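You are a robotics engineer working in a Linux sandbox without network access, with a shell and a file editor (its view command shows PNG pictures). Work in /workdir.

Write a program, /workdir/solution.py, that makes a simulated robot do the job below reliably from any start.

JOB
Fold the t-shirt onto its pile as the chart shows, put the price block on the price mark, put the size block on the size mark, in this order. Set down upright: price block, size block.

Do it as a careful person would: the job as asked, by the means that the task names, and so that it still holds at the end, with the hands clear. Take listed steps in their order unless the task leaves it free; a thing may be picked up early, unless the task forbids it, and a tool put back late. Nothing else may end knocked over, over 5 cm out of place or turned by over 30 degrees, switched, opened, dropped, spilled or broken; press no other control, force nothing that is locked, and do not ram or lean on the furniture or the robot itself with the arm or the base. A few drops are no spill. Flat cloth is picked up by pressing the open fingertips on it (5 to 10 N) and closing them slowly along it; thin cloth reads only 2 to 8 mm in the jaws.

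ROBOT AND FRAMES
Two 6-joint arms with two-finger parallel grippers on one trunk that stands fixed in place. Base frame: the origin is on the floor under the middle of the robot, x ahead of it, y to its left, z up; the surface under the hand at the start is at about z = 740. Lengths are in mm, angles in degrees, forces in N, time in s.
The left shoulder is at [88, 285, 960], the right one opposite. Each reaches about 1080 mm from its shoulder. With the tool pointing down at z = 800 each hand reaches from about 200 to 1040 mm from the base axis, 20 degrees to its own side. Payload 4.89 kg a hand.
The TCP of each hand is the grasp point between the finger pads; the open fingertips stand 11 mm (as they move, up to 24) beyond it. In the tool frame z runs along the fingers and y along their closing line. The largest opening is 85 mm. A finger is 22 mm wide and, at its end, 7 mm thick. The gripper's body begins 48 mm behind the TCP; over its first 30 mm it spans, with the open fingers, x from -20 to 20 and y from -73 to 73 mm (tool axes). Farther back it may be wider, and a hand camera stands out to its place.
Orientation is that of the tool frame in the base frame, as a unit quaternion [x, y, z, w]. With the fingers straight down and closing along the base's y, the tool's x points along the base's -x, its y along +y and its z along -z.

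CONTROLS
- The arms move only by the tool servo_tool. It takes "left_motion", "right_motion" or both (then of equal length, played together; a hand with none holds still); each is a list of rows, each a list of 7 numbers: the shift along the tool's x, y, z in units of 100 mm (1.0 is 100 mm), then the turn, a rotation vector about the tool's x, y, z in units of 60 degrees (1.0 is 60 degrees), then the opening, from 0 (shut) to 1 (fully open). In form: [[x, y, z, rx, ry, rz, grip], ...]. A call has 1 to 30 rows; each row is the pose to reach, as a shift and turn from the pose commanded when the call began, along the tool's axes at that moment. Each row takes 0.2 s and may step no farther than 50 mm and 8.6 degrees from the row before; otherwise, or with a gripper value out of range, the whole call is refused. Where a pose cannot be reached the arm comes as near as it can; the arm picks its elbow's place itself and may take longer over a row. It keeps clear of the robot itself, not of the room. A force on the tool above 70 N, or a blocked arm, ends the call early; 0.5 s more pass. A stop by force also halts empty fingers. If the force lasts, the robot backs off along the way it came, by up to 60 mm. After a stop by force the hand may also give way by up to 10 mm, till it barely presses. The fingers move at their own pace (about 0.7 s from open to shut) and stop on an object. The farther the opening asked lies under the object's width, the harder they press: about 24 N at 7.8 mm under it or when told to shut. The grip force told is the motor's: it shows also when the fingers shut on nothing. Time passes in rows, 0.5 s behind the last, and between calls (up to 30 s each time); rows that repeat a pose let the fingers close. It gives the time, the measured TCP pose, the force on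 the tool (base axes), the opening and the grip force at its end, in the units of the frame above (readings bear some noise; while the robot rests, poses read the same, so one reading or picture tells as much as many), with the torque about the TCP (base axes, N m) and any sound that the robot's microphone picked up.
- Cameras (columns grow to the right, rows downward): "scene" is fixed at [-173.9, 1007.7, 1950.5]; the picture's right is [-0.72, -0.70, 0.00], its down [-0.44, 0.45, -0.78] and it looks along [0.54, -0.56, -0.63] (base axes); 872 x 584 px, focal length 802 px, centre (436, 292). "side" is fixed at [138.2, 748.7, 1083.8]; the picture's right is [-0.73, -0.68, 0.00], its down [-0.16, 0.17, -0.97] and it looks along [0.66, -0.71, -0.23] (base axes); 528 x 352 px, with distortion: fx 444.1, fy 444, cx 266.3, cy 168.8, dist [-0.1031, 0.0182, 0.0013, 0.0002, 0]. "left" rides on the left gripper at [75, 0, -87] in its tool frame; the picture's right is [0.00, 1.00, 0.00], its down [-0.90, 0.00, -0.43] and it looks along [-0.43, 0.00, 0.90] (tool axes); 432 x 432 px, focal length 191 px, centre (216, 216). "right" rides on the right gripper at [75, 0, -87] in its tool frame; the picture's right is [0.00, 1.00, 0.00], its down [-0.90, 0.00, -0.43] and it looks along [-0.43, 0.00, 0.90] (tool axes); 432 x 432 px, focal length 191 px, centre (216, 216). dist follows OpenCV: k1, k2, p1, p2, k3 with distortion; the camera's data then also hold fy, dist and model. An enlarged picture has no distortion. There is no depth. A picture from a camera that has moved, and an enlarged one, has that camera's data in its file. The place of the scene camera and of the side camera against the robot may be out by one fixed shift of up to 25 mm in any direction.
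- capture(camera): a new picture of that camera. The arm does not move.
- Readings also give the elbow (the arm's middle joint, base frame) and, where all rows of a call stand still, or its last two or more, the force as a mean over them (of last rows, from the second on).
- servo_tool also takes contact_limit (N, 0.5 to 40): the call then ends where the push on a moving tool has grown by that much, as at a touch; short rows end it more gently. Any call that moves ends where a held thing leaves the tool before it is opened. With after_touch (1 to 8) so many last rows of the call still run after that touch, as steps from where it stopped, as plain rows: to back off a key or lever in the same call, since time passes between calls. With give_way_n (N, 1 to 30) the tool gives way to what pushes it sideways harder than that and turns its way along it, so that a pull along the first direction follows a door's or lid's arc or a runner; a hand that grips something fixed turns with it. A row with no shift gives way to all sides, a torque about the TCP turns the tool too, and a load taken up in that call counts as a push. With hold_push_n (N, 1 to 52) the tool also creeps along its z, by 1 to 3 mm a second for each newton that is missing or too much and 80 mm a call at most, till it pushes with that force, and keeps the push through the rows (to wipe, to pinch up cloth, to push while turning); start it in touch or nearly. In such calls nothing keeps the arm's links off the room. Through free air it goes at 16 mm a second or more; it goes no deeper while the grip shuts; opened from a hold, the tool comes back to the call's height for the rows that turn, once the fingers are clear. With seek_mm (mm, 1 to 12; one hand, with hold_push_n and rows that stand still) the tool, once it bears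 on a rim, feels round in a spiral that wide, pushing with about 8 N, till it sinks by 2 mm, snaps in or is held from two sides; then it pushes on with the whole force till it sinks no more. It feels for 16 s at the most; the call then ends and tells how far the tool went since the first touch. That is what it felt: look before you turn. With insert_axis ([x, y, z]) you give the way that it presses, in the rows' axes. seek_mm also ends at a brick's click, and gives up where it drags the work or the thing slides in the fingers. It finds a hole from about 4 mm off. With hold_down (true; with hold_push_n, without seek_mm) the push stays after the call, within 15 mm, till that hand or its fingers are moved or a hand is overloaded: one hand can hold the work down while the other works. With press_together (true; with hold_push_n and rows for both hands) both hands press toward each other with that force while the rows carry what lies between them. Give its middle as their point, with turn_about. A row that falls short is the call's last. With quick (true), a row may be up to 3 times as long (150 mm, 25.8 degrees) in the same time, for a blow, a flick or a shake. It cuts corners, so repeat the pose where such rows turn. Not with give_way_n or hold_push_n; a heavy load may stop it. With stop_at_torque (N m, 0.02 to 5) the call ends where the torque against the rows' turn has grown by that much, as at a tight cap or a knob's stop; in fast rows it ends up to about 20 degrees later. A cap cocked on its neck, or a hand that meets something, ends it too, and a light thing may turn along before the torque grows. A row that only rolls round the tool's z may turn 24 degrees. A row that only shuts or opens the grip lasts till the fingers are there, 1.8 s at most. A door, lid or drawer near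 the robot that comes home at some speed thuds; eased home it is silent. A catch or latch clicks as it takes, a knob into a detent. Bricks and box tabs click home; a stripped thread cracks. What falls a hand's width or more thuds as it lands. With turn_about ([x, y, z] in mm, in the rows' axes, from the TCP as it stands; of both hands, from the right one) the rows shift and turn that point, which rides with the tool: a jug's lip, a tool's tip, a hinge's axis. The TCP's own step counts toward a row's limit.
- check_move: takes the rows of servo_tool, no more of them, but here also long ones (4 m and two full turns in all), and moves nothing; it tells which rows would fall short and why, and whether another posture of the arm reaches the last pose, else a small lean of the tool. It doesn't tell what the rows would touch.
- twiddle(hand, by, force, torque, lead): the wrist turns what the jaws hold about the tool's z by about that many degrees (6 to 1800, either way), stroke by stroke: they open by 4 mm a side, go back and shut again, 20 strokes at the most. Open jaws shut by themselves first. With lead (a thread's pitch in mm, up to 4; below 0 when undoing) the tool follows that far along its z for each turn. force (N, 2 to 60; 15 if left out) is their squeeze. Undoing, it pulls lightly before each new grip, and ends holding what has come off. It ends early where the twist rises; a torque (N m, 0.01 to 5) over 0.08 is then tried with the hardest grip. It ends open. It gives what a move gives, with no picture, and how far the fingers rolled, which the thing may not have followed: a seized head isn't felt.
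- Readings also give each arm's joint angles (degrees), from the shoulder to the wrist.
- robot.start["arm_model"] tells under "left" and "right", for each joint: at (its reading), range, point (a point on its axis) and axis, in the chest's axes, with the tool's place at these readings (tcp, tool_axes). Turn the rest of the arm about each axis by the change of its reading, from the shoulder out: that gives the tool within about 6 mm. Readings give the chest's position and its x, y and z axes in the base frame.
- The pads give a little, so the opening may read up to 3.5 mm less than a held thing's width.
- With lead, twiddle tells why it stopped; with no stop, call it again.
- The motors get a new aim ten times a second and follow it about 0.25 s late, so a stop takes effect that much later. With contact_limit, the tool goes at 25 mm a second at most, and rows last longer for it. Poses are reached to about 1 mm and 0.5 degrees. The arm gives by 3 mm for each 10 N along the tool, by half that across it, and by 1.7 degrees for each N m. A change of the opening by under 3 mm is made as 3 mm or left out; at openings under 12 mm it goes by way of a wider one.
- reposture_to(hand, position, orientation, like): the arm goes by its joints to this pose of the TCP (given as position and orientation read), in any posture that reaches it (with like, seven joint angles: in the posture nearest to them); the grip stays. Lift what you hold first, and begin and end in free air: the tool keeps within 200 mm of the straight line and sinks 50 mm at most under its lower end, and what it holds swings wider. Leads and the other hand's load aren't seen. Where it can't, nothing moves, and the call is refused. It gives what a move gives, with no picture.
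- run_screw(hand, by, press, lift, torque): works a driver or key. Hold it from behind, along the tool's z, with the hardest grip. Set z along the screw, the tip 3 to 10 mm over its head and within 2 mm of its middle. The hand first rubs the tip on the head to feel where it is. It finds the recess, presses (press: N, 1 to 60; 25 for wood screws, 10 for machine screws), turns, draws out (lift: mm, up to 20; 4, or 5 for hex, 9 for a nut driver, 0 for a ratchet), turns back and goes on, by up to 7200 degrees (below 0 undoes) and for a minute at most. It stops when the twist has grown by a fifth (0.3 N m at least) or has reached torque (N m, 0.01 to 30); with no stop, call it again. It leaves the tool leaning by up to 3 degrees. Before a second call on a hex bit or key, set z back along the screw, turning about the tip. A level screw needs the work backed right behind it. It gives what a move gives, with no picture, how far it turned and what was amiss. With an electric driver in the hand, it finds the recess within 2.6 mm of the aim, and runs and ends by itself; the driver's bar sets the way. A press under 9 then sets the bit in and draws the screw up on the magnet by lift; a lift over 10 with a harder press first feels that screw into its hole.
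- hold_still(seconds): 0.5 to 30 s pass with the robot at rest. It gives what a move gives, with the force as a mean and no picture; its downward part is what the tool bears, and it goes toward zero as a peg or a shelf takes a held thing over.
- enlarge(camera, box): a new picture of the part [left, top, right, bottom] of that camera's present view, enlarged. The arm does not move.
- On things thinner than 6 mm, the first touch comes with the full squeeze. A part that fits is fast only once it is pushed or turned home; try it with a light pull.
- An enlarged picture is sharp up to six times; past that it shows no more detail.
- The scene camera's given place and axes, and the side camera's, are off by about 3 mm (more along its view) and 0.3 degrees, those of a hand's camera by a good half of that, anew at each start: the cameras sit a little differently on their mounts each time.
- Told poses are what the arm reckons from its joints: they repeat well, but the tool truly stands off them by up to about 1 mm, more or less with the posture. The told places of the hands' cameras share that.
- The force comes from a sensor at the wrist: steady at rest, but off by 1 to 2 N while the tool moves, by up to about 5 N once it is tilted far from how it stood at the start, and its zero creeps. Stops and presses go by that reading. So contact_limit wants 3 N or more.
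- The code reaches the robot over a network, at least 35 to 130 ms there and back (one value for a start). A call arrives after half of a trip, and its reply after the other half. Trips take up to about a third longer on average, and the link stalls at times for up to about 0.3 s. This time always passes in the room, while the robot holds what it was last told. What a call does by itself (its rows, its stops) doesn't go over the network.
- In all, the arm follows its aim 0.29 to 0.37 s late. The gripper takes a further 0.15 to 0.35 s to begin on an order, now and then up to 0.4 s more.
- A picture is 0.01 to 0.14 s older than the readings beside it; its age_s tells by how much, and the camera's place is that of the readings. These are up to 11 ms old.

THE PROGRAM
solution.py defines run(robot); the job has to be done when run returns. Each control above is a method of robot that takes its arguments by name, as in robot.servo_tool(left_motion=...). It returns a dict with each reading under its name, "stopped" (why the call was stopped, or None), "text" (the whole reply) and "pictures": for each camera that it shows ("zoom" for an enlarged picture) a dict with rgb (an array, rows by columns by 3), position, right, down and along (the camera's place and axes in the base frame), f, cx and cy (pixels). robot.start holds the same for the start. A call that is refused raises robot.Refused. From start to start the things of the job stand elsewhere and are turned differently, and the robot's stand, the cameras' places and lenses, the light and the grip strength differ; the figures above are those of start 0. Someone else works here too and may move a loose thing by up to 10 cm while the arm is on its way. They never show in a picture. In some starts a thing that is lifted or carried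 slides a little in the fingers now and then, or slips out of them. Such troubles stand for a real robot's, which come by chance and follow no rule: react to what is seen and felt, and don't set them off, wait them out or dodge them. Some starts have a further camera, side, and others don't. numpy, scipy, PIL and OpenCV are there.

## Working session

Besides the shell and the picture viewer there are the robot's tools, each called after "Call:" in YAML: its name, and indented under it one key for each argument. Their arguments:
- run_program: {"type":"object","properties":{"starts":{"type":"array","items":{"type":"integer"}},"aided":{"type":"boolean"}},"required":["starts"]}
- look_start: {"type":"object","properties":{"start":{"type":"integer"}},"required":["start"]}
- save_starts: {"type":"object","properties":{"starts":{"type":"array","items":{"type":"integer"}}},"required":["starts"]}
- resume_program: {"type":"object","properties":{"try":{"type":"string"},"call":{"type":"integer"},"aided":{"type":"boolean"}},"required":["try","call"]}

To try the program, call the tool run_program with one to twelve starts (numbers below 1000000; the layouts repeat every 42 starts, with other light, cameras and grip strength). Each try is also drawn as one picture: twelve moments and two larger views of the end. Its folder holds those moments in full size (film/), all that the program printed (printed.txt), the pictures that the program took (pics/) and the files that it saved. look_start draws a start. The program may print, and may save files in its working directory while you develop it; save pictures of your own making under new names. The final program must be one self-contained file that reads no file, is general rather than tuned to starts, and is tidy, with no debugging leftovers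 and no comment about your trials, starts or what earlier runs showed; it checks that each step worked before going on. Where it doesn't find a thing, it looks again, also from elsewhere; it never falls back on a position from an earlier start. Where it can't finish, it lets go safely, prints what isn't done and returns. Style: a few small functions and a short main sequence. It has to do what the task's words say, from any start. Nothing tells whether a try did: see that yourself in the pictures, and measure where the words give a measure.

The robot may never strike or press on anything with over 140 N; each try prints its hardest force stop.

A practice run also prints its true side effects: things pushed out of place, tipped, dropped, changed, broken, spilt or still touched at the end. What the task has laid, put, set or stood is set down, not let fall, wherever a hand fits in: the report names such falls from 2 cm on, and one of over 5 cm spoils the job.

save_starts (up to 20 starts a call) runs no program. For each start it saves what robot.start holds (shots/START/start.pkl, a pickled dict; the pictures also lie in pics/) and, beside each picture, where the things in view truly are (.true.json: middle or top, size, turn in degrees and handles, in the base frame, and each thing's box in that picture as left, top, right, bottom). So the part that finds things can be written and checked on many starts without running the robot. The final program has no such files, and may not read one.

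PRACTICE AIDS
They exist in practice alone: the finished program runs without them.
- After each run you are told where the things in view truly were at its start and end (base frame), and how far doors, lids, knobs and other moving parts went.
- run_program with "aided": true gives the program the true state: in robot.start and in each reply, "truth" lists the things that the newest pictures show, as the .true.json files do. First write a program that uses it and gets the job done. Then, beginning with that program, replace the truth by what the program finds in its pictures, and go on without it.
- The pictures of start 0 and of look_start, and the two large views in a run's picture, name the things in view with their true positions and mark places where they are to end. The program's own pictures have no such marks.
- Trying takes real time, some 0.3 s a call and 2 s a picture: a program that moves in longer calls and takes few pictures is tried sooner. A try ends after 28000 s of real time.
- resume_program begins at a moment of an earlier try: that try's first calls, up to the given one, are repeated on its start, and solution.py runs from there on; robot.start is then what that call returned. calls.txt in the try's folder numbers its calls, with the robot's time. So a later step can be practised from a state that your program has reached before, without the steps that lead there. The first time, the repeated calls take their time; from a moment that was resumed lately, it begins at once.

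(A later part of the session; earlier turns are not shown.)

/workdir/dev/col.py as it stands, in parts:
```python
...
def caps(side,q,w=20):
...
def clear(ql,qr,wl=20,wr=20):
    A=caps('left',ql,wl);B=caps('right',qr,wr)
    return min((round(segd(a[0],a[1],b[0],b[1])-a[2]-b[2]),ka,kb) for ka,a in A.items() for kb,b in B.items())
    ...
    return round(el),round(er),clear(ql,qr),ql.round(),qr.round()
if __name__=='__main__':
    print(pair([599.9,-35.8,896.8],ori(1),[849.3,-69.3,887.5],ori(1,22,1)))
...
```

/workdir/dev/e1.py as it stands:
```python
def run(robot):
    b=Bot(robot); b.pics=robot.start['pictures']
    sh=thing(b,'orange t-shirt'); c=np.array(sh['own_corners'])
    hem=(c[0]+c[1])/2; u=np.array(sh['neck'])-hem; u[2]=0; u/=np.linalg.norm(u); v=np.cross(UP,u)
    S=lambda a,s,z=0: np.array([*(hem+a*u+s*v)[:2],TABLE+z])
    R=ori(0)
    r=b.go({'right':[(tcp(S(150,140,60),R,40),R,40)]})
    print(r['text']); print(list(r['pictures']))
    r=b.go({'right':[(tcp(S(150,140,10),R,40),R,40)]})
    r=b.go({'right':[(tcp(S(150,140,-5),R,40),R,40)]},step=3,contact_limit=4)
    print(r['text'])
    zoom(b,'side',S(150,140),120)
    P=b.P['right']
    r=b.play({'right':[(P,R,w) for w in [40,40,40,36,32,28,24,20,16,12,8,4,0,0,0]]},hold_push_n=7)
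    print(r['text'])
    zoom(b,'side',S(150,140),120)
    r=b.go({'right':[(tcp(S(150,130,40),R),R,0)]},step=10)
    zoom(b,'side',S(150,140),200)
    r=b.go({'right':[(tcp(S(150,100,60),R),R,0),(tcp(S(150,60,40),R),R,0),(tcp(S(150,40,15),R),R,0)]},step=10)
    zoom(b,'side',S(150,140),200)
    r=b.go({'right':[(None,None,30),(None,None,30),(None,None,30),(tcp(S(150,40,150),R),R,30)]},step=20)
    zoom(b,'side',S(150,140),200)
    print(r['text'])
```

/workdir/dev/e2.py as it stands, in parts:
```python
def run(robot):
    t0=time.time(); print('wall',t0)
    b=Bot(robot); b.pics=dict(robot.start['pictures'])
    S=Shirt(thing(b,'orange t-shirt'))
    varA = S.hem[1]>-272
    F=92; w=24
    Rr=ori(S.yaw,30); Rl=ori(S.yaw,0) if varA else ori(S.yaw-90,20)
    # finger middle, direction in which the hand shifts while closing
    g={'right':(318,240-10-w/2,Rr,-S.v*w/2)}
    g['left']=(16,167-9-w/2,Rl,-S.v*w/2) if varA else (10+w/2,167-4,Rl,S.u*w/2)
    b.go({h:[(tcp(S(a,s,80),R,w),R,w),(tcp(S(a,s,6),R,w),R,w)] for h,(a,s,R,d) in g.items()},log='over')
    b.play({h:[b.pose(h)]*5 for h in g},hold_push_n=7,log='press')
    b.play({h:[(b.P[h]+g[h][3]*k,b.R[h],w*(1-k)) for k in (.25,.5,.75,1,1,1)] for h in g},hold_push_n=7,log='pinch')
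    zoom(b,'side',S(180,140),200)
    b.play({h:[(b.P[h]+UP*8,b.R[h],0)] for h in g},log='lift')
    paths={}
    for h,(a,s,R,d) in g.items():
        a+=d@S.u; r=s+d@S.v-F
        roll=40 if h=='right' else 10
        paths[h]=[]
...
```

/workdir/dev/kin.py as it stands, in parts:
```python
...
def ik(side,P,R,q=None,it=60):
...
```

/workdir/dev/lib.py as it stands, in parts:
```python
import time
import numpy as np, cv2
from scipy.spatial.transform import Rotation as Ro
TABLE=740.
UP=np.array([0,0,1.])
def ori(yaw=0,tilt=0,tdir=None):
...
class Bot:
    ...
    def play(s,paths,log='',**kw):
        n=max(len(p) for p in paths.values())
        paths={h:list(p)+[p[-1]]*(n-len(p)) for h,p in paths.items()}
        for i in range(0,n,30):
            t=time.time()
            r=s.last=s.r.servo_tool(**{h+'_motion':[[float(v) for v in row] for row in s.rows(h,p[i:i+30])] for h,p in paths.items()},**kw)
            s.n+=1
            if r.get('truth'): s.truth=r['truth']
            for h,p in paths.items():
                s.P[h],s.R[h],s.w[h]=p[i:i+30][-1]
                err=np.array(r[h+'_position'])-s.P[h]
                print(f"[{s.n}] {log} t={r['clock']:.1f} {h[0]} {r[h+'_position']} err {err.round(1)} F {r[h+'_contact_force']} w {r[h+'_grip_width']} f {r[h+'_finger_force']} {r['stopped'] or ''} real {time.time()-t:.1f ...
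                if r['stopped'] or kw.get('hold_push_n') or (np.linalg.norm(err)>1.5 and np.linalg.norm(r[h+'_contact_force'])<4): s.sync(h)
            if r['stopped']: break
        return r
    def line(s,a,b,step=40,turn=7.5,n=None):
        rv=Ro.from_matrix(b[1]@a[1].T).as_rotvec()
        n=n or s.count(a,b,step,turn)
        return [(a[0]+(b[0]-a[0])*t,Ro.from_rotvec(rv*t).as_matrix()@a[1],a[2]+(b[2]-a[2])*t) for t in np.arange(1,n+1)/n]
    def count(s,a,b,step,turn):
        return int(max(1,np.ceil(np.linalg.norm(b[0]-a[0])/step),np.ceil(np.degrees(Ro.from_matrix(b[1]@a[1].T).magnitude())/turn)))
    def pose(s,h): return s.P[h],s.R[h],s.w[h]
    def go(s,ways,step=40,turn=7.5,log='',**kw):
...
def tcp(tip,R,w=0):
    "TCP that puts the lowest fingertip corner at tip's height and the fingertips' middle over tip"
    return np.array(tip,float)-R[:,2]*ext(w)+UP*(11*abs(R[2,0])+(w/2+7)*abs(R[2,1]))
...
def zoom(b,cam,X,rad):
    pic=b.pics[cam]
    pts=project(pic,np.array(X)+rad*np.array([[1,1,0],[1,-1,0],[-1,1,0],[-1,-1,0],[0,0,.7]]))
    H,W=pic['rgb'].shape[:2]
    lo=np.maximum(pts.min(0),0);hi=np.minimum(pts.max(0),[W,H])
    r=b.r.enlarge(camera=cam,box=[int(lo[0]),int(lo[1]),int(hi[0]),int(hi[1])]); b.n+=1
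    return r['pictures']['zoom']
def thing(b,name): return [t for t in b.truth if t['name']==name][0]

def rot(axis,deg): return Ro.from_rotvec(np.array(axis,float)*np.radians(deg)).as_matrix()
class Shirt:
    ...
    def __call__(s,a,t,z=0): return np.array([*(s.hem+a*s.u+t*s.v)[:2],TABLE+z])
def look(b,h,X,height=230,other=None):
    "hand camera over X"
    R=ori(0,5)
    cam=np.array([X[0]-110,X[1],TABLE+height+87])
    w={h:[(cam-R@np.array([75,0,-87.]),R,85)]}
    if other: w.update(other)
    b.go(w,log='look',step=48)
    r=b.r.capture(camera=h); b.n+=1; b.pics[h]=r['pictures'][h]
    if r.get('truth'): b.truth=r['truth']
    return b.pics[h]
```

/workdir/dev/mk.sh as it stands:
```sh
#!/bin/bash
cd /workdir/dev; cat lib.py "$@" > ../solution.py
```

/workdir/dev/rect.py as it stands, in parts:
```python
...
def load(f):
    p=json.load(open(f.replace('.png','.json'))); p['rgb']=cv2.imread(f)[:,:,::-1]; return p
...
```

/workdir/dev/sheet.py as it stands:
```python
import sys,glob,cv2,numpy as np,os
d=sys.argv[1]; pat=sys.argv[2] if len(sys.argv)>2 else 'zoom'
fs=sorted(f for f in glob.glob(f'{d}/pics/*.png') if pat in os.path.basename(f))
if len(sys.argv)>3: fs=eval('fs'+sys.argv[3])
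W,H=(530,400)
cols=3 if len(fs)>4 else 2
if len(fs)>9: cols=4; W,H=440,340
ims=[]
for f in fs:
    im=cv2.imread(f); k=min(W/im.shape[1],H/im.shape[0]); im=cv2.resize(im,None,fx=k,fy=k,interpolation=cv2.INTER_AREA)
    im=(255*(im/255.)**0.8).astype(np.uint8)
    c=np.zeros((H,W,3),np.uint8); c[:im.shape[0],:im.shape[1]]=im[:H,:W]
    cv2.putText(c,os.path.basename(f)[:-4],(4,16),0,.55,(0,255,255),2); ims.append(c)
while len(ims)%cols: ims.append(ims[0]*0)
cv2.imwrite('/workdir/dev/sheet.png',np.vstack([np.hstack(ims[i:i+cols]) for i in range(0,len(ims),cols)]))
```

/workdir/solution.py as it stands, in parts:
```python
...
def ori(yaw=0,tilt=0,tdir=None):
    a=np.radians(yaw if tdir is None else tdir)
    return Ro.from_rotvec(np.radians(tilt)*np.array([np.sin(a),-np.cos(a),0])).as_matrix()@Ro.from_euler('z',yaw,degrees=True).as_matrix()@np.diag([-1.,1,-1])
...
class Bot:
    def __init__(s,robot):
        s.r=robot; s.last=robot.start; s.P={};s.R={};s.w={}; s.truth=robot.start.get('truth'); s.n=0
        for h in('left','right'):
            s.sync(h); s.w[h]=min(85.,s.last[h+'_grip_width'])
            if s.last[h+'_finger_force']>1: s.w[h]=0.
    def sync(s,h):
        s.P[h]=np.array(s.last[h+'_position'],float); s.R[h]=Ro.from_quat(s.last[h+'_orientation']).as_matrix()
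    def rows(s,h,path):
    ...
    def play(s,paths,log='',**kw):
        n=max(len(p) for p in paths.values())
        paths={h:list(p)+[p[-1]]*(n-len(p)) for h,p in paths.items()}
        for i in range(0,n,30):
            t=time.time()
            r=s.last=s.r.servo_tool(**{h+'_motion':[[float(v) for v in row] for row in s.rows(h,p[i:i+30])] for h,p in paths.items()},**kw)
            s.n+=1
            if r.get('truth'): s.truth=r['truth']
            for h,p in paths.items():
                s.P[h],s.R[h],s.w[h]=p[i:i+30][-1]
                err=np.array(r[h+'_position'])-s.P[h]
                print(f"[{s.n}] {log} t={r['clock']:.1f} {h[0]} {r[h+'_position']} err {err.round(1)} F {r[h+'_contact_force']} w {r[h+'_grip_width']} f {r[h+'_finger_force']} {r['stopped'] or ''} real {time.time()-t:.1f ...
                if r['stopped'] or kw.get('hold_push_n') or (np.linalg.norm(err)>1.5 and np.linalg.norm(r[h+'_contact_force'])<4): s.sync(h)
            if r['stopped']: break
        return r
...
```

```bash
cd /workdir/dev; cat > fake.py <<'E'
"kinematic stand-in for the robot: checks reach, row limits and arm clearance"
import sys,json,runpy,io,contextlib
from col import *
class Refused(Exception): pass
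def ext(w): return 11+57*(np.sqrt(1-(w/114-.103)**2)-.766)
class Fake:
    Refused=Refused
    def __init__(s,n):
        s.start=pickle.load(open(f'/workdir/shots/{n}/start.pkl','rb')); T={}
        for c in s.start['pictures']:
            for t in json.load(open(f'/workdir/shots/{n}/pics/000_{c}.true.json'))['things']: T[(t['name'],tuple(t.get('centre',t.get('top'))))]=t
        s.truth=s.start['truth']=list(T.values()); s.t=0; s.n=0; s.notes=[]
        s.P={h:np.array(s.start[h+'_position']) for h in('left','right')}; s.R={h:Ro.from_quat(s.start[h+'_orientation']).as_matrix() for h in s.P}
        s.w={h:85. for h in s.P}; s.q={h:np.array(s.start[h+'_joint angles'])[J] for h in s.P}; s.F={h:[0,0,0] for h in s.P}
    def reply(s,stopped=None):
        r={'clock':s.t,'stopped':stopped,'text':'','pictures':{},'truth':s.truth}
        for h in s.P: r.update({h+'_position':list(map(float,s.P[h].round(1))),h+'_orientation':list(Ro.from_matrix(s.R[h]).as_quat()),h+'_grip_width':max(s.w[h],3.),h+'_finger_force':0,h+'_contact_force':s.F[h],h+'_mean force':s.F[h],h+'_joint angles':list(np.insert(s.q[h],2,0))})
        return r
    def low(s,h): return s.P[h][2]+s.R[h][2,2]*ext(s.w[h])-11*abs(s.R[h][2,0])-(s.w[h]/2+7)*abs(s.R[h][2,1])
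    def servo_tool(s,left_motion=None,right_motion=None,**kw):
        s.n+=1; M={h:m for h,m in(('left',left_motion),('right',right_motion)) if m is not None}
        P0={h:s.P[h].copy() for h in M};R0={h:s.R[h].copy() for h in M}; n=len(list(M.values())[0]); assert n<=30
        worst=(999,); short={}; stop=None; k=3 if kw.get('quick') else 1
        for h,m in M.items():
            pr=np.zeros(7)
            for i,r in enumerate(np.array(m)):
                if np.linalg.norm(r[:3]-pr[:3])>.5*k or np.degrees((Ro.from_rotvec(r[3:6]*60,degrees=True)*Ro.from_rotvec(pr[3:6]*60,degrees=True).inv()).magnitude())>(8.6*k if np.abs(r[3:5]-pr[3:5]).max()>1e-3 else 24): raise Refused(f'call {s.n} {h} row {i} too long')
                pr=r
        for i in range(n):
            for h,m in M.items():
                r=np.array(m[i]); s.P[h]=P0[h]+R0[h]@r[:3]*100; s.R[h]=R0[h]@Ro.from_rotvec(r[3:6]*60,degrees=True).as_matrix(); s.w[h]=r[6]*85
                s.F[h]=[0,0,0]
                if kw.get('hold_push_n') or (kw.get('contact_limit') and s.low(h)<742):
                    s.P[h]+=s.R[h][:,2]*(s.low(h)-742)/max(.3,-s.R[h][2,2]); s.F[h]=[0,0,7]
                    if kw.get('contact_limit'): stop='the force on the tool changed'
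                s.q[h],e=ik(h,s.P[h],s.R[h],s.q[h],it=25)
                if e>2: short[h]=max(short.get(h,0),round(e))
                for nm,(a,b,rad) in caps(h,s.q[h],s.w[h]).items():
                    if nm!='fing' and any(p[2]-rad<745 and p[0]>600-rad for p in(a,b)): short[h+' '+nm]='low'
            worst=min(worst,clear(s.q['left'],s.q['right'],s.w['left'],s.w['right'])+(i,)); s.t+=.2
            if stop: break
        s.t+=.5
        if short or worst[0]<25: s.notes.append(f'call {s.n}: short {short} clear {worst} q {s.q["left"].round()} {s.q["right"].round()}')
        return s.reply(stop)
    def capture(s,camera):
        s.n+=1; r=s.reply(); r['pictures']={camera:s.start['pictures'][camera]}; return r
    def enlarge(s,camera,box):
        s.n+=1; r=s.reply(); r['pictures']={'zoom':s.start['pictures'][camera]}; return r
    def hold_still(s,seconds): s.n+=1; s.t+=seconds; return s.reply()
if __name__=='__main__':
    g=runpy.run_path('/workdir/solution.py')
    for n in [a for a in sys.argv[1:] if a!='-v']:
        f=Fake(int(n)); o=io.StringIO()
        try:
            with contextlib.redirect_stdout(o): g['run'](f)
        finally:
            if '-v' in sys.argv: print(o.getvalue())
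            print('start',n,'time',round(f.t),'calls',f.n); print('\n'.join(f.notes))
E
python3 - <<'E'
s=open('e2.py').read()
s=s.replace("Rl=ori(S.yaw,0) if varA else ori(S.yaw-90,20)","Rl=ori(S.yaw,40) if varA else ori(S.yaw-90,45)")
s=s.replace("varA = S.hem[1]>-272","varA = S.hem[1]>-276")
open('e2.py','w').write(s)
E
./mk.sh e2.py; python3 fake.py 3 12
```

```text
start 3 time 12 calls 10
Traceback (most recent call last):
  File "/workdir/dev/fake.py", line 55, in <module>
    with contextlib.redirect_stdout(o): g['run'](f)
                                        ~~~~~~~~^^^
  File "/workdir/solution.py", line 111, in run
    b.play({h:[(b.P[h]+UP*4,b.R[h],25)]*3+[(b.P[h]-S.v*10*k+UP*(4+10*k),b.R[h],25) for k in (1,2,4,8)] for h in g},log='release')
    ~~~~~~^^^^^^^^^^^^^^^^^^^^^^^^^^^^^^^^^^^^^^^^^^^^^^^^^^^^^^^^^^^^^^^^^^^^^^^^^^^^^^^^^^^^^^^^^^^^^^^^^^^^^^^^^^^^^^^^^^^^^^^
  File "/workdir/solution.py", line 25, in play
    r=s.last=s.r.servo_tool(**{h+'_motion':[[float(v) for v in row] for row in s.rows(h,p[i:i+30])] for h,p in paths.items()},**kw)
             ~~~~~~~~~~~~~~^^^^^^^^^^^^^^^^^^^^^^^^^^^^^^^^^^^^^^^^^^^^^^^^^^^^^^^^^^^^^^^^^^^^^^^^^^^^^^^^^^^^^^^^^^^^^^^^^^^^^^^^
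  File "/workdir/dev/fake.py", line 27, in servo_tool
    if np.linalg.norm(r[:3]-pr[:3])>.5*k or np.degrees((Ro.from_rotvec(r[3:6]*60,degrees=True)*Ro.from_rotvec(pr[3:6]*60,degrees=True).inv()).magnitude())>(8.6*k if np.abs(r[3:5]-pr[3:5]).max()>1e-3 else 24): raise Refused(f'call {s.n} {h} row {i} too long')
                                                                                                                                                                                                                 ^^^^^^^^^^^^^^^^^^^^^^^^^^^^^^^^^^^^^^^^^^^^^^^^^
Refused: call 10 left row 6 too long
```

```bash
cd /workdir/dev; python3 - <<'E'
s=open('lib.py').read()
s=s.replace("""        for i in range(0,n,30):
            t=time.time()""","""        fine={h:[] for h in paths}; cur={h:s.pose(h) for h in paths}
        for k in range(n):
            m=max(s.count(cur[h],paths[h][k],49,8.4) for h in paths) if not kw.get('quick') else 1
            for h in paths: fine[h]+=s.line(cur[h],paths[h][k],n=m); cur[h]=paths[h][k]
        paths=fine; n=len(fine[h])
        for i in range(0,n,30):
            t=time.time()""")
open('lib.py','w').write(s)
E
./mk.sh e2.py; python3 fake.py 3 12
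```

```text
start 3 time 17 calls 13

start 12 time 18 calls 13
```

Call:
run_program:
  starts: [3,12]
  aided: true

```text
start 3: the program ran to its end; ended at 19 s after 13 calls; force stops 0; side effects: none; picture: runs/007_start3/film.png
truly, at the start (base frame, mm): orange t-shirt middle [835.0, -262.0, 742.0], its own corners (two of the hem, then the upper outer ends) [[608.0, -434.0, 742.0], [600.0, -101.0, 742.0], [944.0, -7.0, 743.0], [956.0, -512.0, 743.0]], the middle of its top edge [1038.0, -257.0, 742.0], 100% lying open; price block middle [794.0, 312.0, 757.0], turned 150.0 degrees; price mark top [647.0, 190.0, 740.0], turned -90.0 degrees; size block middle [657.0, 362.0, 757.0], turned 30.0 degrees; size mark top [647.0, 95.0, 740.0], turned -90.0 degrees; folded orange t-shirt middle [827.0, 129.0, 792.0], turned -86.0 degrees; folded orange t-shirt middle [840.0, 131.0, 771.0], turned -85.0 degrees; folded orange t-shirt middle [834.0, 134.0, 750.0], turned -88.0 degrees
truly, at the end (base frame, mm): orange t-shirt middle [833.0, -290.0, 745.0], its own corners (two of the hem, then the upper outer ends) [[607.0, -431.0, 742.0], [603.0, -237.0, 758.0], [902.0, -277.0, 761.0], [956.0, -506.0, 742.0]], the middle of its top edge [1035.0, -250.0, 742.0], 78% lying open; price block middle [794.0, 312.0, 757.0], turned 150.0 degrees; price mark top [647.0, 190.0, 740.0], turned -90.0 degrees; size block middle [657.0, 362.0, 757.0], turned 30.0 degrees; size mark top [647.0, 95.0, 740.0], turned -90.0 degrees; folded orange t-shirt middle [827.0, 129.0, 792.0], turned -86.0 degrees; folded orange t-shirt middle [840.0, 131.0, 771.0], turned -85.0 degrees; folded orange t-shirt middle [834.0, 134.0, 750.0], turned -88.0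 degrees; folding chart middle [1169.0, -196.0, 879.0], turned -90.0 degrees
wall 1798278863.510964
[1] over t=3.4 r [904.6, -41.7, 772.2] err [-0.   0.5 -0.1] F [-1.8, -0.4, -0.6] w 24.1 f 0.1  real 2.7
[1] over t=3.4 l [600.6, -121.9, 771.9] err [-0.4 -0.4  0.4] F [-0.8, 0.7, 0.6] w 24.4 f 0.1  real 2.7
[2] press t=5.1 r [909.2, -41.5, 768.3] err [ 4.6  0.7 -4. ] F [-2.9, -1.0, 5.0] w 24.1 f 0.5  real 6.0
[2] press t=5.1 l [604.0, -121.0, 768.0] err [ 3.   0.5 -3.5] F [-1.7, 2.1, 2.2] w 24.4 f 0.2  real 6.0
[3] pinch t=7.0 r [910.0, -53.4, 768.4] err [0.5 0.1 0.1] F [-1.6, 1.4, 7.0] w 1.9 f 5.9  real 9.7
[3] pinch t=7.0 l [606.9, -133.3, 767.7] err [ 2.6 -0.3 -0.3] F [-2.0, 2.6, 5.6] w 3.0 f 23.2  real 9.7
[5] lift t=8.0 r [909.6, -53.7, 771.3] err [-0.4 -0.3 -5.1] F [-1.7, -0.3, -0.8] w 1.9 f 6.1  real 4.4
[5] lift t=8.0 l [606.5, -133.6, 772.5] err [-0.4 -0.3 -3.2] F [-2.4, 1.3, 0.3] w 3.0 f 23.5  real 4.4
[6] arc1 t=10.9 r [907.5, -193.1, 866.3] err [-0.8  0.6  1. ] F [-0.5, -0.4, -1.0] w 1.9 f 6.6  real 11.4
[6] arc1 t=10.9 l [603.7, -183.0, 807.6] err [1.2 0.8 0.2] F [-0.8, 2.1, 0.6] w 3.0 f 22.8  real 11.4
[8] arc2 t=13.6 r [910.7, -295.9, 776.5] err [-0.  -0.4  1.8] F [-0.1, 0.2, -0.9] w 1.9 f 6.1  real 10.3
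[8] arc2 t=13.6 l [603.9, -219.9, 776.8] err [0.5 0.8 0.5] F [-1.3, 0.3, 0.8] w 3.0 f 22.7  real 10.3
[10] release t=16.0 r [913.3, -375.7, 860.2] err [ 0.7  0.2 -0.3] F [-0.2, -1.2, -1.5] w 25.2 f 0.2  real 6.7
[10] release t=16.0 l [606.1, -299.9, 860.5] err [0.7 0.8 0.2] F [-1.0, 2.2, 0.0] w 24.8 f 0.2  real 6.7
[11] look t=19.1 r [796.2, -262.3, 976.6] err [-0.  -0.1 -0.3] F [0.0, -0.2, -0.7] w 85.1 f 0.0  real 3.9
[11] look t=19.1 l [550.8, 199.9, 951.1] err [ 0.8 -0.1  1.1] F [-0.1, -0.4, 0.0] w 85.1 f 0.0  real 3.9
wall 1798278923.8451357 60.33417224884033

start 12: the program ran to its end; ended at 20 s after 13 calls; force stops 0; side effects: none; picture: runs/007_start12/film.png
truly, at the start (base frame, mm): orange t-shirt middle [840.0, -269.0, 742.0], its own corners (two of the hem, then the upper outer ends) [[620.0, -451.0, 742.0], [598.0, -119.0, 742.0], [938.0, -9.0, 743.0], [972.0, -513.0, 743.0]], the middle of its top edge [1042.0, -255.0, 742.0], 100% lying open; price block middle [767.0, 283.0, 757.0], turned -113.0 degrees; price mark top [647.0, 190.0, 740.0], turned -90.0 degrees; size block middle [885.0, 335.0, 757.0], turned -173.0 degrees; size mark top [647.0, 95.0, 740.0], turned -90.0 degrees; folded orange t-shirt middle [795.0, 112.0, 792.0], turned -84.0 degrees; folded orange t-shirt middle [808.0, 116.0, 771.0], turned -83.0 degrees; folded orange t-shirt middle [801.0, 119.0, 750.0], turned -86.0 degrees
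truly, at the end (base frame, mm): orange t-shirt middle [842.0, -303.0, 745.0], its own corners (two of the hem, then the upper outer ends) [[619.0, -447.0, 742.0], [627.0, -273.0, 760.0], [949.0, -281.0, 762.0], [971.0, -510.0, 742.0]], the middle of its top edge [1041.0, -252.0, 742.0], 76% lying open; price block middle [767.0, 283.0, 757.0], turned -113.0 degrees; price mark top [647.0, 190.0, 740.0], turned -90.0 degrees; size block middle [885.0, 335.0, 757.0], turned -173.0 degrees; size mark top [647.0, 95.0, 740.0], turned -90.0 degrees; folded orange t-shirt middle [795.0, 112.0, 792.0], turned -84.0 degrees; folded orange t-shirt middle [808.0, 116.0, 771.0], turned -83.0 degrees; folded orange t-shirt middle [801.0, 119.0, 750.0], turned -86.0 degrees; folding chart middle [1179.0, -205.0, 879.0], turned -91.0 degrees
wall 1798278862.3431928
[1] over t=3.7 r [898.7, -45.8, 772.6] err [-0.5  0.6  0.3] F [0.5, 1.4, 0.9] w 23.9 f 0.0  real 2.7
[1] over t=3.7 l [618.2, -103.7, 771.1] err [-0.3  0.2  0.3] F [0.9, 0.6, 0.4] w 24.5 f 0.2  real 2.7
[2] press t=5.4 r [903.0, -45.5, 767.4] err [ 3.8  0.9 -4.9] F [-0.9, 1.7, 6.0] w 23.9 f 0.3  real 5.0
[2] press t=5.4 l [619.0, -111.0, 765.6] err [ 0.5 -7.1 -5.2] F [1.0, 1.2, 4.0] w 24.5 f 0.2  real 5.0
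[3] pinch t=7.3 r [904.5, -56.0, 767.6] err [0.7 1.5 0.2] F [0.0, 2.8, 6.4] w 3.7 f 2.5  real 9.2
[3] pinch t=7.3 l [630.4, -111.6, 765.5] err [-0.6 -1.4 -0.1] F [-0.5, 0.9, 9.3] w 1.9 f 20.6  real 9.2
[5] lift t=9.1 r [905.1, -57.2, 770.5] err [ 0.6 -1.2 -5.1] F [0.3, 1.9, 0.5] w 2.5 f 21.1  real 6.8
[5] lift t=9.1 l [630.5, -111.5, 769.4] err [ 0.1  0.1 -4.1] F [0.9, 0.4, 0.0] w 1.9 f 20.1  real 6.8
[6] arc1 t=12.0 r [909.3, -198.0, 865.9] err [-0.4 -0.4  0.6] F [1.0, 2.4, 1.3] w 2.5 f 21.0  real 10.9
[6] arc1 t=12.0 l [636.0, -187.0, 830.8] err [-0.3 -0.3  1. ] F [0.8, 0.1, 0.2] w 1.9 f 19.7  real 10.9
[8] arc2 t=14.6 r [916.0, -299.1, 775.1] err [-0.7  0.   0.4] F [0.7, 2.5, 1.3] w 2.5 f 21.0  real 10.5
[8] arc2 t=14.6 l [641.2, -248.8, 776.2] err [ 0.7 -0.9  0.2] F [1.0, -0.2, 0.7] w 1.9 f 20.2  real 10.5
[10] release t=16.9 r [921.2, -379.6, 858.6] err [-1.  -0.6 -0.1] F [1.0, 2.4, 1.1] w 25.1 f 0.0  real 7.1
[10] release t=16.9 l [645.7, -327.8, 860.0] err [-0.3 -0.   0. ] F [0.8, 0.6, 0.2] w 25.1 f 0.1  real 7.1
[11] look t=20.3 r [800.7, -270.0, 977.2] err [-0.1 -0.2  0.3] F [0.2, 0.0, 0.0] w 85.2 f 0.0  real 1.7
[11] look t=20.3 l [549.8, 199.6, 949.3] err [-0.2 -0.4 -0.7] F [-0.4, -0.3, 0.5] w 85.2 f 0.1  real 1.7
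wall 1798278921.2838004 58.94060802459717
```

```bash
cd /workdir; for d in $(ls -d runs/* | tail -2); do echo $d; cat $d/printed.txt; done; python3 - <<'E'
s=open('dev/sheet.py').read()
s=s.replace("fs=sorted(f for f in glob.glob(f'{d}/pics/*.png') if pat in os.path.basename(f))","fs=[f for dd in sorted(glob.glob(d)) for f in sorted(glob.glob(f'{dd}/pics/*.png')) if not os.path.basename(f).startswith('000') and (pat=='all' or pat in os.path.basename(f))]")
s=s.replace("os.path.basename(f)[:-4]","f.split('/')[-3][4:]+' '+os.path.basename(f)[:-4]")
open('dev/sheet.py','w').write(s)
E
python3 dev/sheet.py 'runs/007*' all
```

```text
runs/007_start12
wall 1798278862.3431928
[1] over t=3.7 r [898.7, -45.8, 772.6] err [-0.5  0.6  0.3] F [0.5, 1.4, 0.9] w 23.9 f 0.0  real 2.7
[1] over t=3.7 l [618.2, -103.7, 771.1] err [-0.3  0.2  0.3] F [0.9, 0.6, 0.4] w 24.5 f 0.2  real 2.7
[2] press t=5.4 r [903.0, -45.5, 767.4] err [ 3.8  0.9 -4.9] F [-0.9, 1.7, 6.0] w 23.9 f 0.3  real 5.0
[2] press t=5.4 l [619.0, -111.0, 765.6] err [ 0.5 -7.1 -5.2] F [1.0, 1.2, 4.0] w 24.5 f 0.2  real 5.0
[3] pinch t=7.3 r [904.5, -56.0, 767.6] err [0.7 1.5 0.2] F [0.0, 2.8, 6.4] w 3.7 f 2.5  real 9.2
[3] pinch t=7.3 l [630.4, -111.6, 765.5] err [-0.6 -1.4 -0.1] F [-0.5, 0.9, 9.3] w 1.9 f 20.6  real 9.2
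[5] lift t=9.1 r [905.1, -57.2, 770.5] err [ 0.6 -1.2 -5.1] F [0.3, 1.9, 0.5] w 2.5 f 21.1  real 6.8
[5] lift t=9.1 l [630.5, -111.5, 769.4] err [ 0.1  0.1 -4.1] F [0.9, 0.4, 0.0] w 1.9 f 20.1  real 6.8
[6] arc1 t=12.0 r [909.3, -198.0, 865.9] err [-0.4 -0.4  0.6] F [1.0, 2.4, 1.3] w 2.5 f 21.0  real 10.9
[6] arc1 t=12.0 l [636.0, -187.0, 830.8] err [-0.3 -0.3  1. ] F [0.8, 0.1, 0.2] w 1.9 f 19.7  real 10.9
[8] arc2 t=14.6 r [916.0, -299.1, 775.1] err [-0.7  0.   0.4] F [0.7, 2.5, 1.3] w 2.5 f 21.0  real 10.5
[8] arc2 t=14.6 l [641.2, -248.8, 776.2] err [ 0.7 -0.9  0.2] F [1.0, -0.2, 0.7] w 1.9 f 20.2  real 10.5
[10] release t=16.9 r [921.2, -379.6, 858.6] err [-1.  -0.6 -0.1] F [1.0, 2.4, 1.1] w 25.1 f 0.0  real 7.1
[10] release t=16.9 l [645.7, -327.8, 860.0] err [-0.3 -0.   0. ] F [0.8, 0.6, 0.2] w 25.1 f 0.1  real 7.1
[11] look t=20.3 r [800.7, -270.0, 977.2] err [-0.1 -0.2  0.3] F [0.2, 0.0, 0.0] w 85.2 f 0.0  real 1.7
[11] look t=20.3 l [549.8, 199.6, 949.3] err [-0.2 -0.4 -0.7] F [-0.4, -0.3, 0.5] w 85.2 f 0.1  real 1.7
wall 1798278921.2838004 58.94060802459717
runs/007_start3
wall 1798278863.510964
[1] over t=3.4 r [904.6, -41.7, 772.2] err [-0.   0.5 -0.1] F [-1.8, -0.4, -0.6] w 24.1 f 0.1  real 2.7
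[1] over t=3.4 l [600.6, -121.9, 771.9] err [-0.4 -0.4  0.4] F [-0.8, 0.7, 0.6] w 24.4 f 0.1  real 2.7
[2] press t=5.1 r [909.2, -41.5, 768.3] err [ 4.6  0.7 -4. ] F [-2.9, -1.0, 5.0] w 24.1 f 0.5  real 6.0
[2] press t=5.1 l [604.0, -121.0, 768.0] err [ 3.   0.5 -3.5] F [-1.7, 2.1, 2.2] w 24.4 f 0.2  real 6.0
[3] pinch t=7.0 r [910.0, -53.4, 768.4] err [0.5 0.1 0.1] F [-1.6, 1.4, 7.0] w 1.9 f 5.9  real 9.7
[3] pinch t=7.0 l [606.9, -133.3, 767.7] err [ 2.6 -0.3 -0.3] F [-2.0, 2.6, 5.6] w 3.0 f 23.2  real 9.7
[5] lift t=8.0 r [909.6, -53.7, 771.3] err [-0.4 -0.3 -5.1] F [-1.7, -0.3, -0.8] w 1.9 f 6.1  real 4.4
[5] lift t=8.0 l [606.5, -133.6, 772.5] err [-0.4 -0.3 -3.2] F [-2.4, 1.3, 0.3] w 3.0 f 23.5  real 4.4
[6] arc1 t=10.9 r [907.5, -193.1, 866.3] err [-0.8  0.6  1. ] F [-0.5, -0.4, -1.0] w 1.9 f 6.6  real 11.4
[6] arc1 t=10.9 l [603.7, -183.0, 807.6] err [1.2 0.8 0.2] F [-0.8, 2.1, 0.6] w 3.0 f 22.8  real 11.4
[8] arc2 t=13.6 r [910.7, -295.9, 776.5] err [-0.  -0.4  1.8] F [-0.1, 0.2, -0.9] w 1.9 f 6.1  real 10.3
[8] arc2 t=13.6 l [603.9, -219.9, 776.8] err [0.5 0.8 0.5] F [-1.3, 0.3, 0.8] w 3.0 f 22.7  real 10.3
[10] release t=16.0 r [913.3, -375.7, 860.2] err [ 0.7  0.2 -0.3] F [-0.2, -1.2, -1.5] w 25.2 f 0.2  real 6.7
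[10] release t=16.0 l [606.1, -299.9, 860.5] err [0.7 0.8 0.2] F [-1.0, 2.2, 0.0] w 24.8 f 0.2  real 6.7
[11] look t=19.1 r [796.2, -262.3, 976.6] err [-0.  -0.1 -0.3] F [0.0, -0.2, -0.7] w 85.1 f 0.0  real 3.9
[11] look t=19.1 l [550.8, 199.9, 951.1] err [ 0.8 -0.1  1.1] F [-0.1, -0.4, 0.0] w 85.1 f 0.0  real 3.9
wall 1798278923.8451357 60.33417224884033
```

View /workdir/dev/sheet.png

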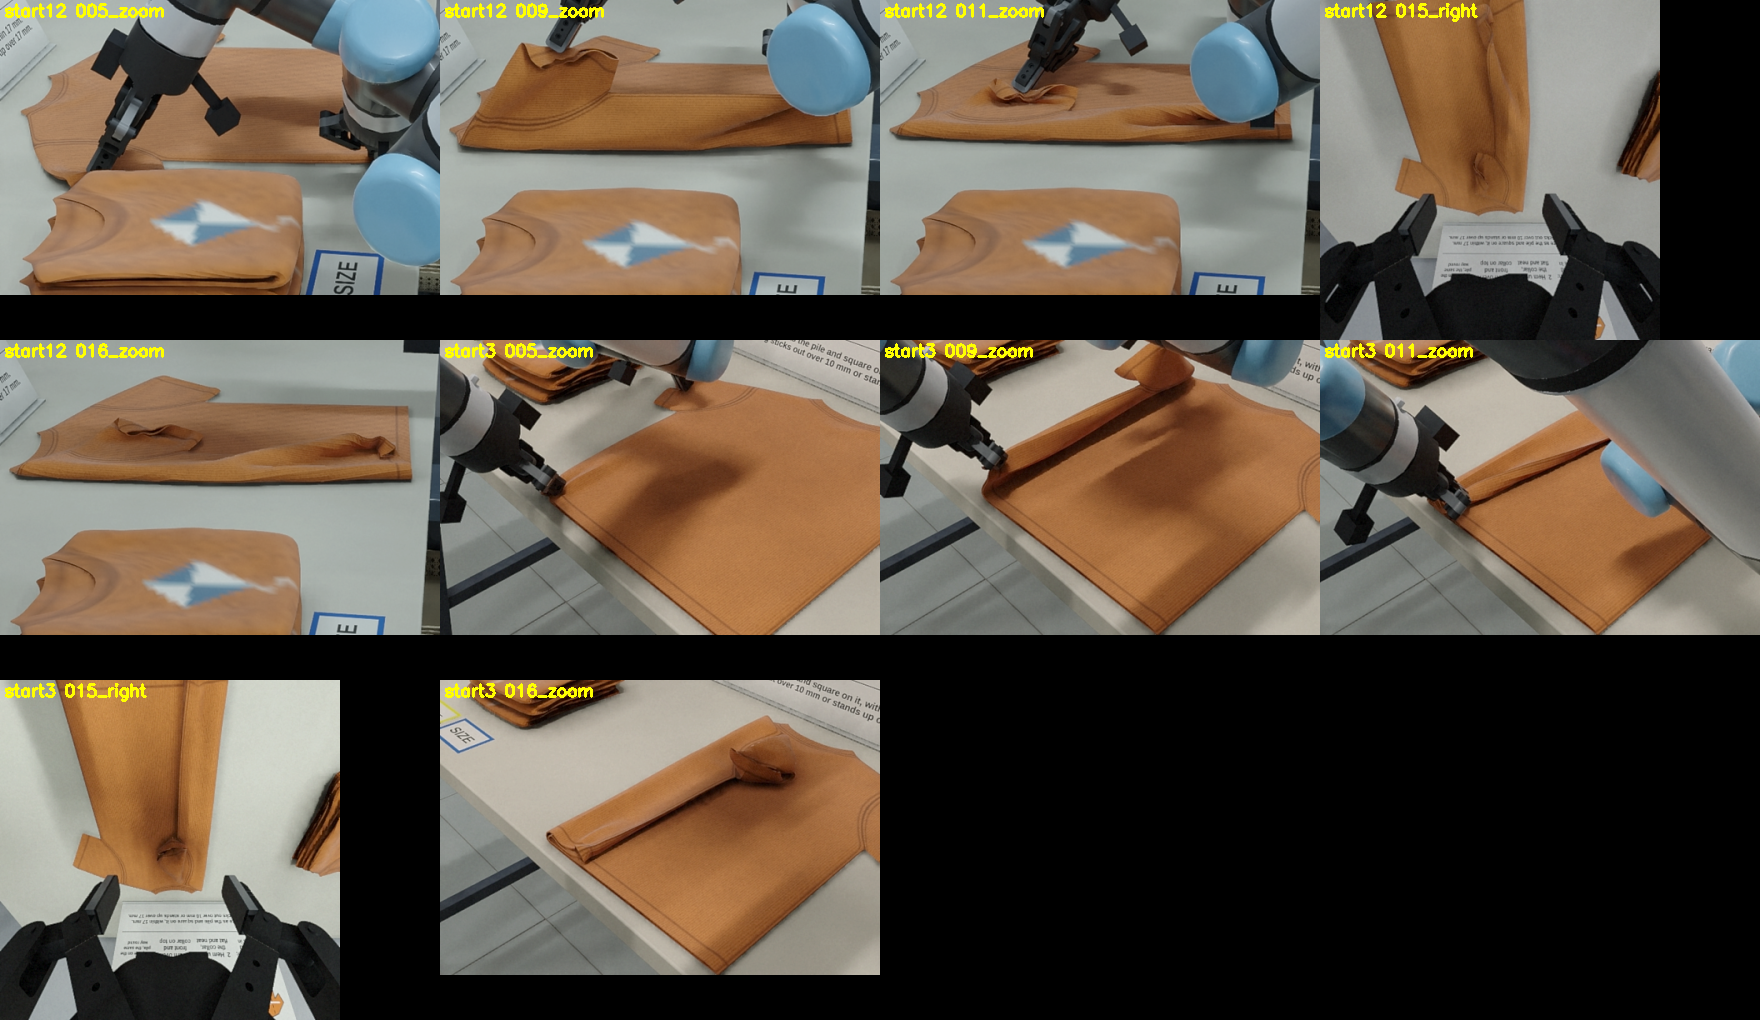

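```bash
cd /workdir; python3 -c "
import cv2,numpy as np
a=cv2.imread('runs/007_start3/pics/016_zoom.png');b=cv2.imread('runs/007_start12/pics/016_zoom.png');print(a.shape,b.shape)
im=np.vstack([cv2.resize(a[20:260,90:450],(1200,800),interpolation=cv2.INTER_CUBIC),cv2.resize(b[60:200,0:520],(1200,323),interpolation=cv2.INTER_CUBIC)])
cv2.imwrite('dev/t.png',(255*(im/255.)**.7).astype(np.uint8))"
```

```text
(354, 528, 3) (354, 528, 3)
```

View /workdir/dev/t.png

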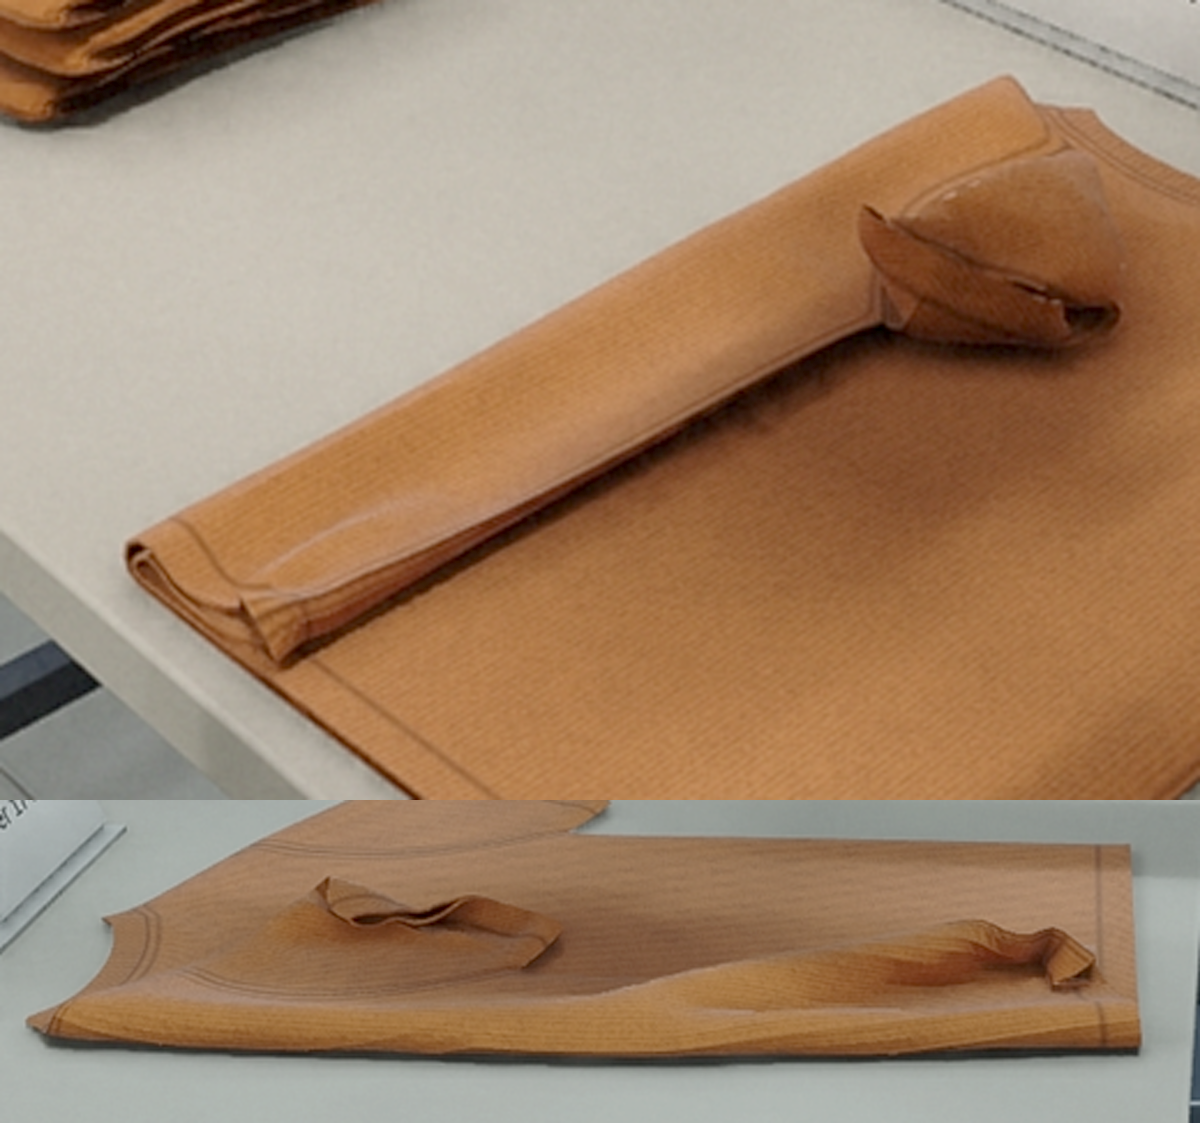

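```bash
cd /workdir/dev; python3 - <<'E'
s=open('lib.py').read()
s=s.replace("import time\n","import time\n_log=open('log.txt','w')\ndef log(*a): print(*a,file=_log,flush=True)\n_say=log\n")
s=s.replace('print(f"[{s.n}]','_say(f"[{s.n}]')
s=s[:s.index("def look(")]
s+='''def look(b,h,X,height=330,other=None,back=10):
    R=ori(0,0)
    w={h:[(np.array([X[0]-back,X[1],TABLE+height]),R,85)]}
    if other: w.update(other)
    b.go(w,log='look',step=48)
    r=b.r.capture(camera=h); b.n+=1; b.pics[h]=r['pictures'][h]
    if r.get('truth'): b.truth=r['truth']
    return b.pics[h]
def peek(b,h,X,yaw,rad=150,dist=260,tilt=25,other=None):
    "oblique close look"
    R=ori(yaw,tilt); ax=R@np.array([-.43,0,.9]); ax=rot(R[:,1],12)@ax
    w={h:[(np.array(X)-dist*ax-R@np.array([75,0,-87.]),R,85)]}
    if other: w.update(other)
    b.go(w,log='peek',step=48)
    pic={'position':b.P[h]+R@np.array([75,0,-87.]),'right':R[:,1],'down':R@np.array([-.9,0,-.43]),'along':R@np.array([-.43,0,.9]),'f':191,'cx':216,'cy':216,'rgb':np.zeros((432,432))}
    b.pics[h]=pic
    return zoom(b,h,X,rad)
START={}
def start_no(b):
    c=thing(b,'orange t-shirt')['centre']
    return START.get((round(c[0]),round(c[1])))
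'''
import json
d={}
for n in range(26):
    for c in('scene','right','side','left'):
        for t in json.load(open(f'../shots/{n}/pics/000_{c}.true.json'))['things']:
            if t['name']=='orange t-shirt': d[(round(t['centre'][0]),round(t['centre'][1]))]=n
s=s.replace("START={}","START="+repr(d))
open('lib.py','w').write(s)
E
cat > e4.py <<'E'
def pinch(b,g,w,force=7):
    "g: hand -> (point, R, shift while closing)"
    b.go({h:[(tcp(X+UP*70,R,w),R,w),(tcp(X+UP*5,R,w),R,w)] for h,(X,R,d) in g.items()},log='over',step=48)
    b.play({h:[b.pose(h)]*5 for h in g},hold_push_n=force,log='press')
    steps=[x for x in (w-6,w-12,w-18,w-24) if x>=12]+[0,0,0,0]
    b.play({h:[(b.P[h]+g[h][2]*(1-x/w),b.R[h],x) for x in steps] for h in g},hold_push_n=force,log='pinch')
    b.play({h:[(b.P[h]+UP*8,b.R[h],0)] for h in g},log='lift')
def run(robot):
    t0=time.time()
    b=Bot(robot); b.pics=dict(robot.start['pictures']); n=start_no(b)
    S=Shirt(thing(b,'orange t-shirt'))
    F=92
    # sleeve a, sleeve outer pad s, hem outer pad s, opening, comb height, comb roll
    a_s,so,ho,w,hc,roll={3:(340,250,160,24,8,0),12:(340,262,170,30,8,0),6:(315,236,160,24,6,-15),5:(325,254,170,26,6,-15)}[n]
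    Rr=ori(S.yaw,28); Rl=ori(S.yaw,38)
    G={'right':(a_s,so-w,Rr),'left':(16,ho-w,Rl)}
    pinch(b,{h:(S(a,s+w/2),R,-S.v*w/2) for h,(a,s,R) in G.items()},w)
    zoom(b,'right',S(a_s,so),90) if 0 else None
    paths={}
    for h,(a,s,R) in G.items():
        r=s-F; paths[h]=[]
        for t in np.linspace(0,1,17)[1:]:
            Rt=rot(S.u,roll*t)@R
            paths[h].append((tcp(S(a,F+r*np.cos(t*np.pi),6+(hc-4)*t+.8*r*np.sin(t*np.pi)),Rt),Rt,0))
    b.play(paths,log='arc')
    zoom(b,'side',S(180,50),200)
    paths={}
    for h,(a,s,R) in G.items():
        Rt=b.R[h]; e=2*F-s
        paths[h]=[(tcp(S(a,e-k,hc),Rt,20),Rt,20) for k in (0,4,10,14,20,28,36,44,52,60,68)]+[(tcp(S(a,e-75,hc+60),Rt,20),Rt,20)]
    b.play(paths,log='comb')
    zoom(b,'side',S(180,50),200)
    peek(b,'left',S(200,40),-70,rad=170,dist=330,other={'right':[((650,-500,1000),ori(0),85)]})
    look(b,'right',S(220,0),other={'left':[((550,200,950),ori(0),85)]})
    zoom(b,'right',S(200,0),230)
    log('wall',time.time()-t0, thing(b,'orange t-shirt'))
E
./mk.sh e4.py; python3 fake.py 3 12 6 5
```

```text
start 3 time 18 calls 13
call 1: short {} clear (23, 'w3', 'elbow', 8) q [ 43.  51.  91. 172. 115.  37.] [ 19.  69.  46. 143.  98.  15.]
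start 12 time 19 calls 13

start 6 time 19 calls 13

start 5 time 19 calls 13
```

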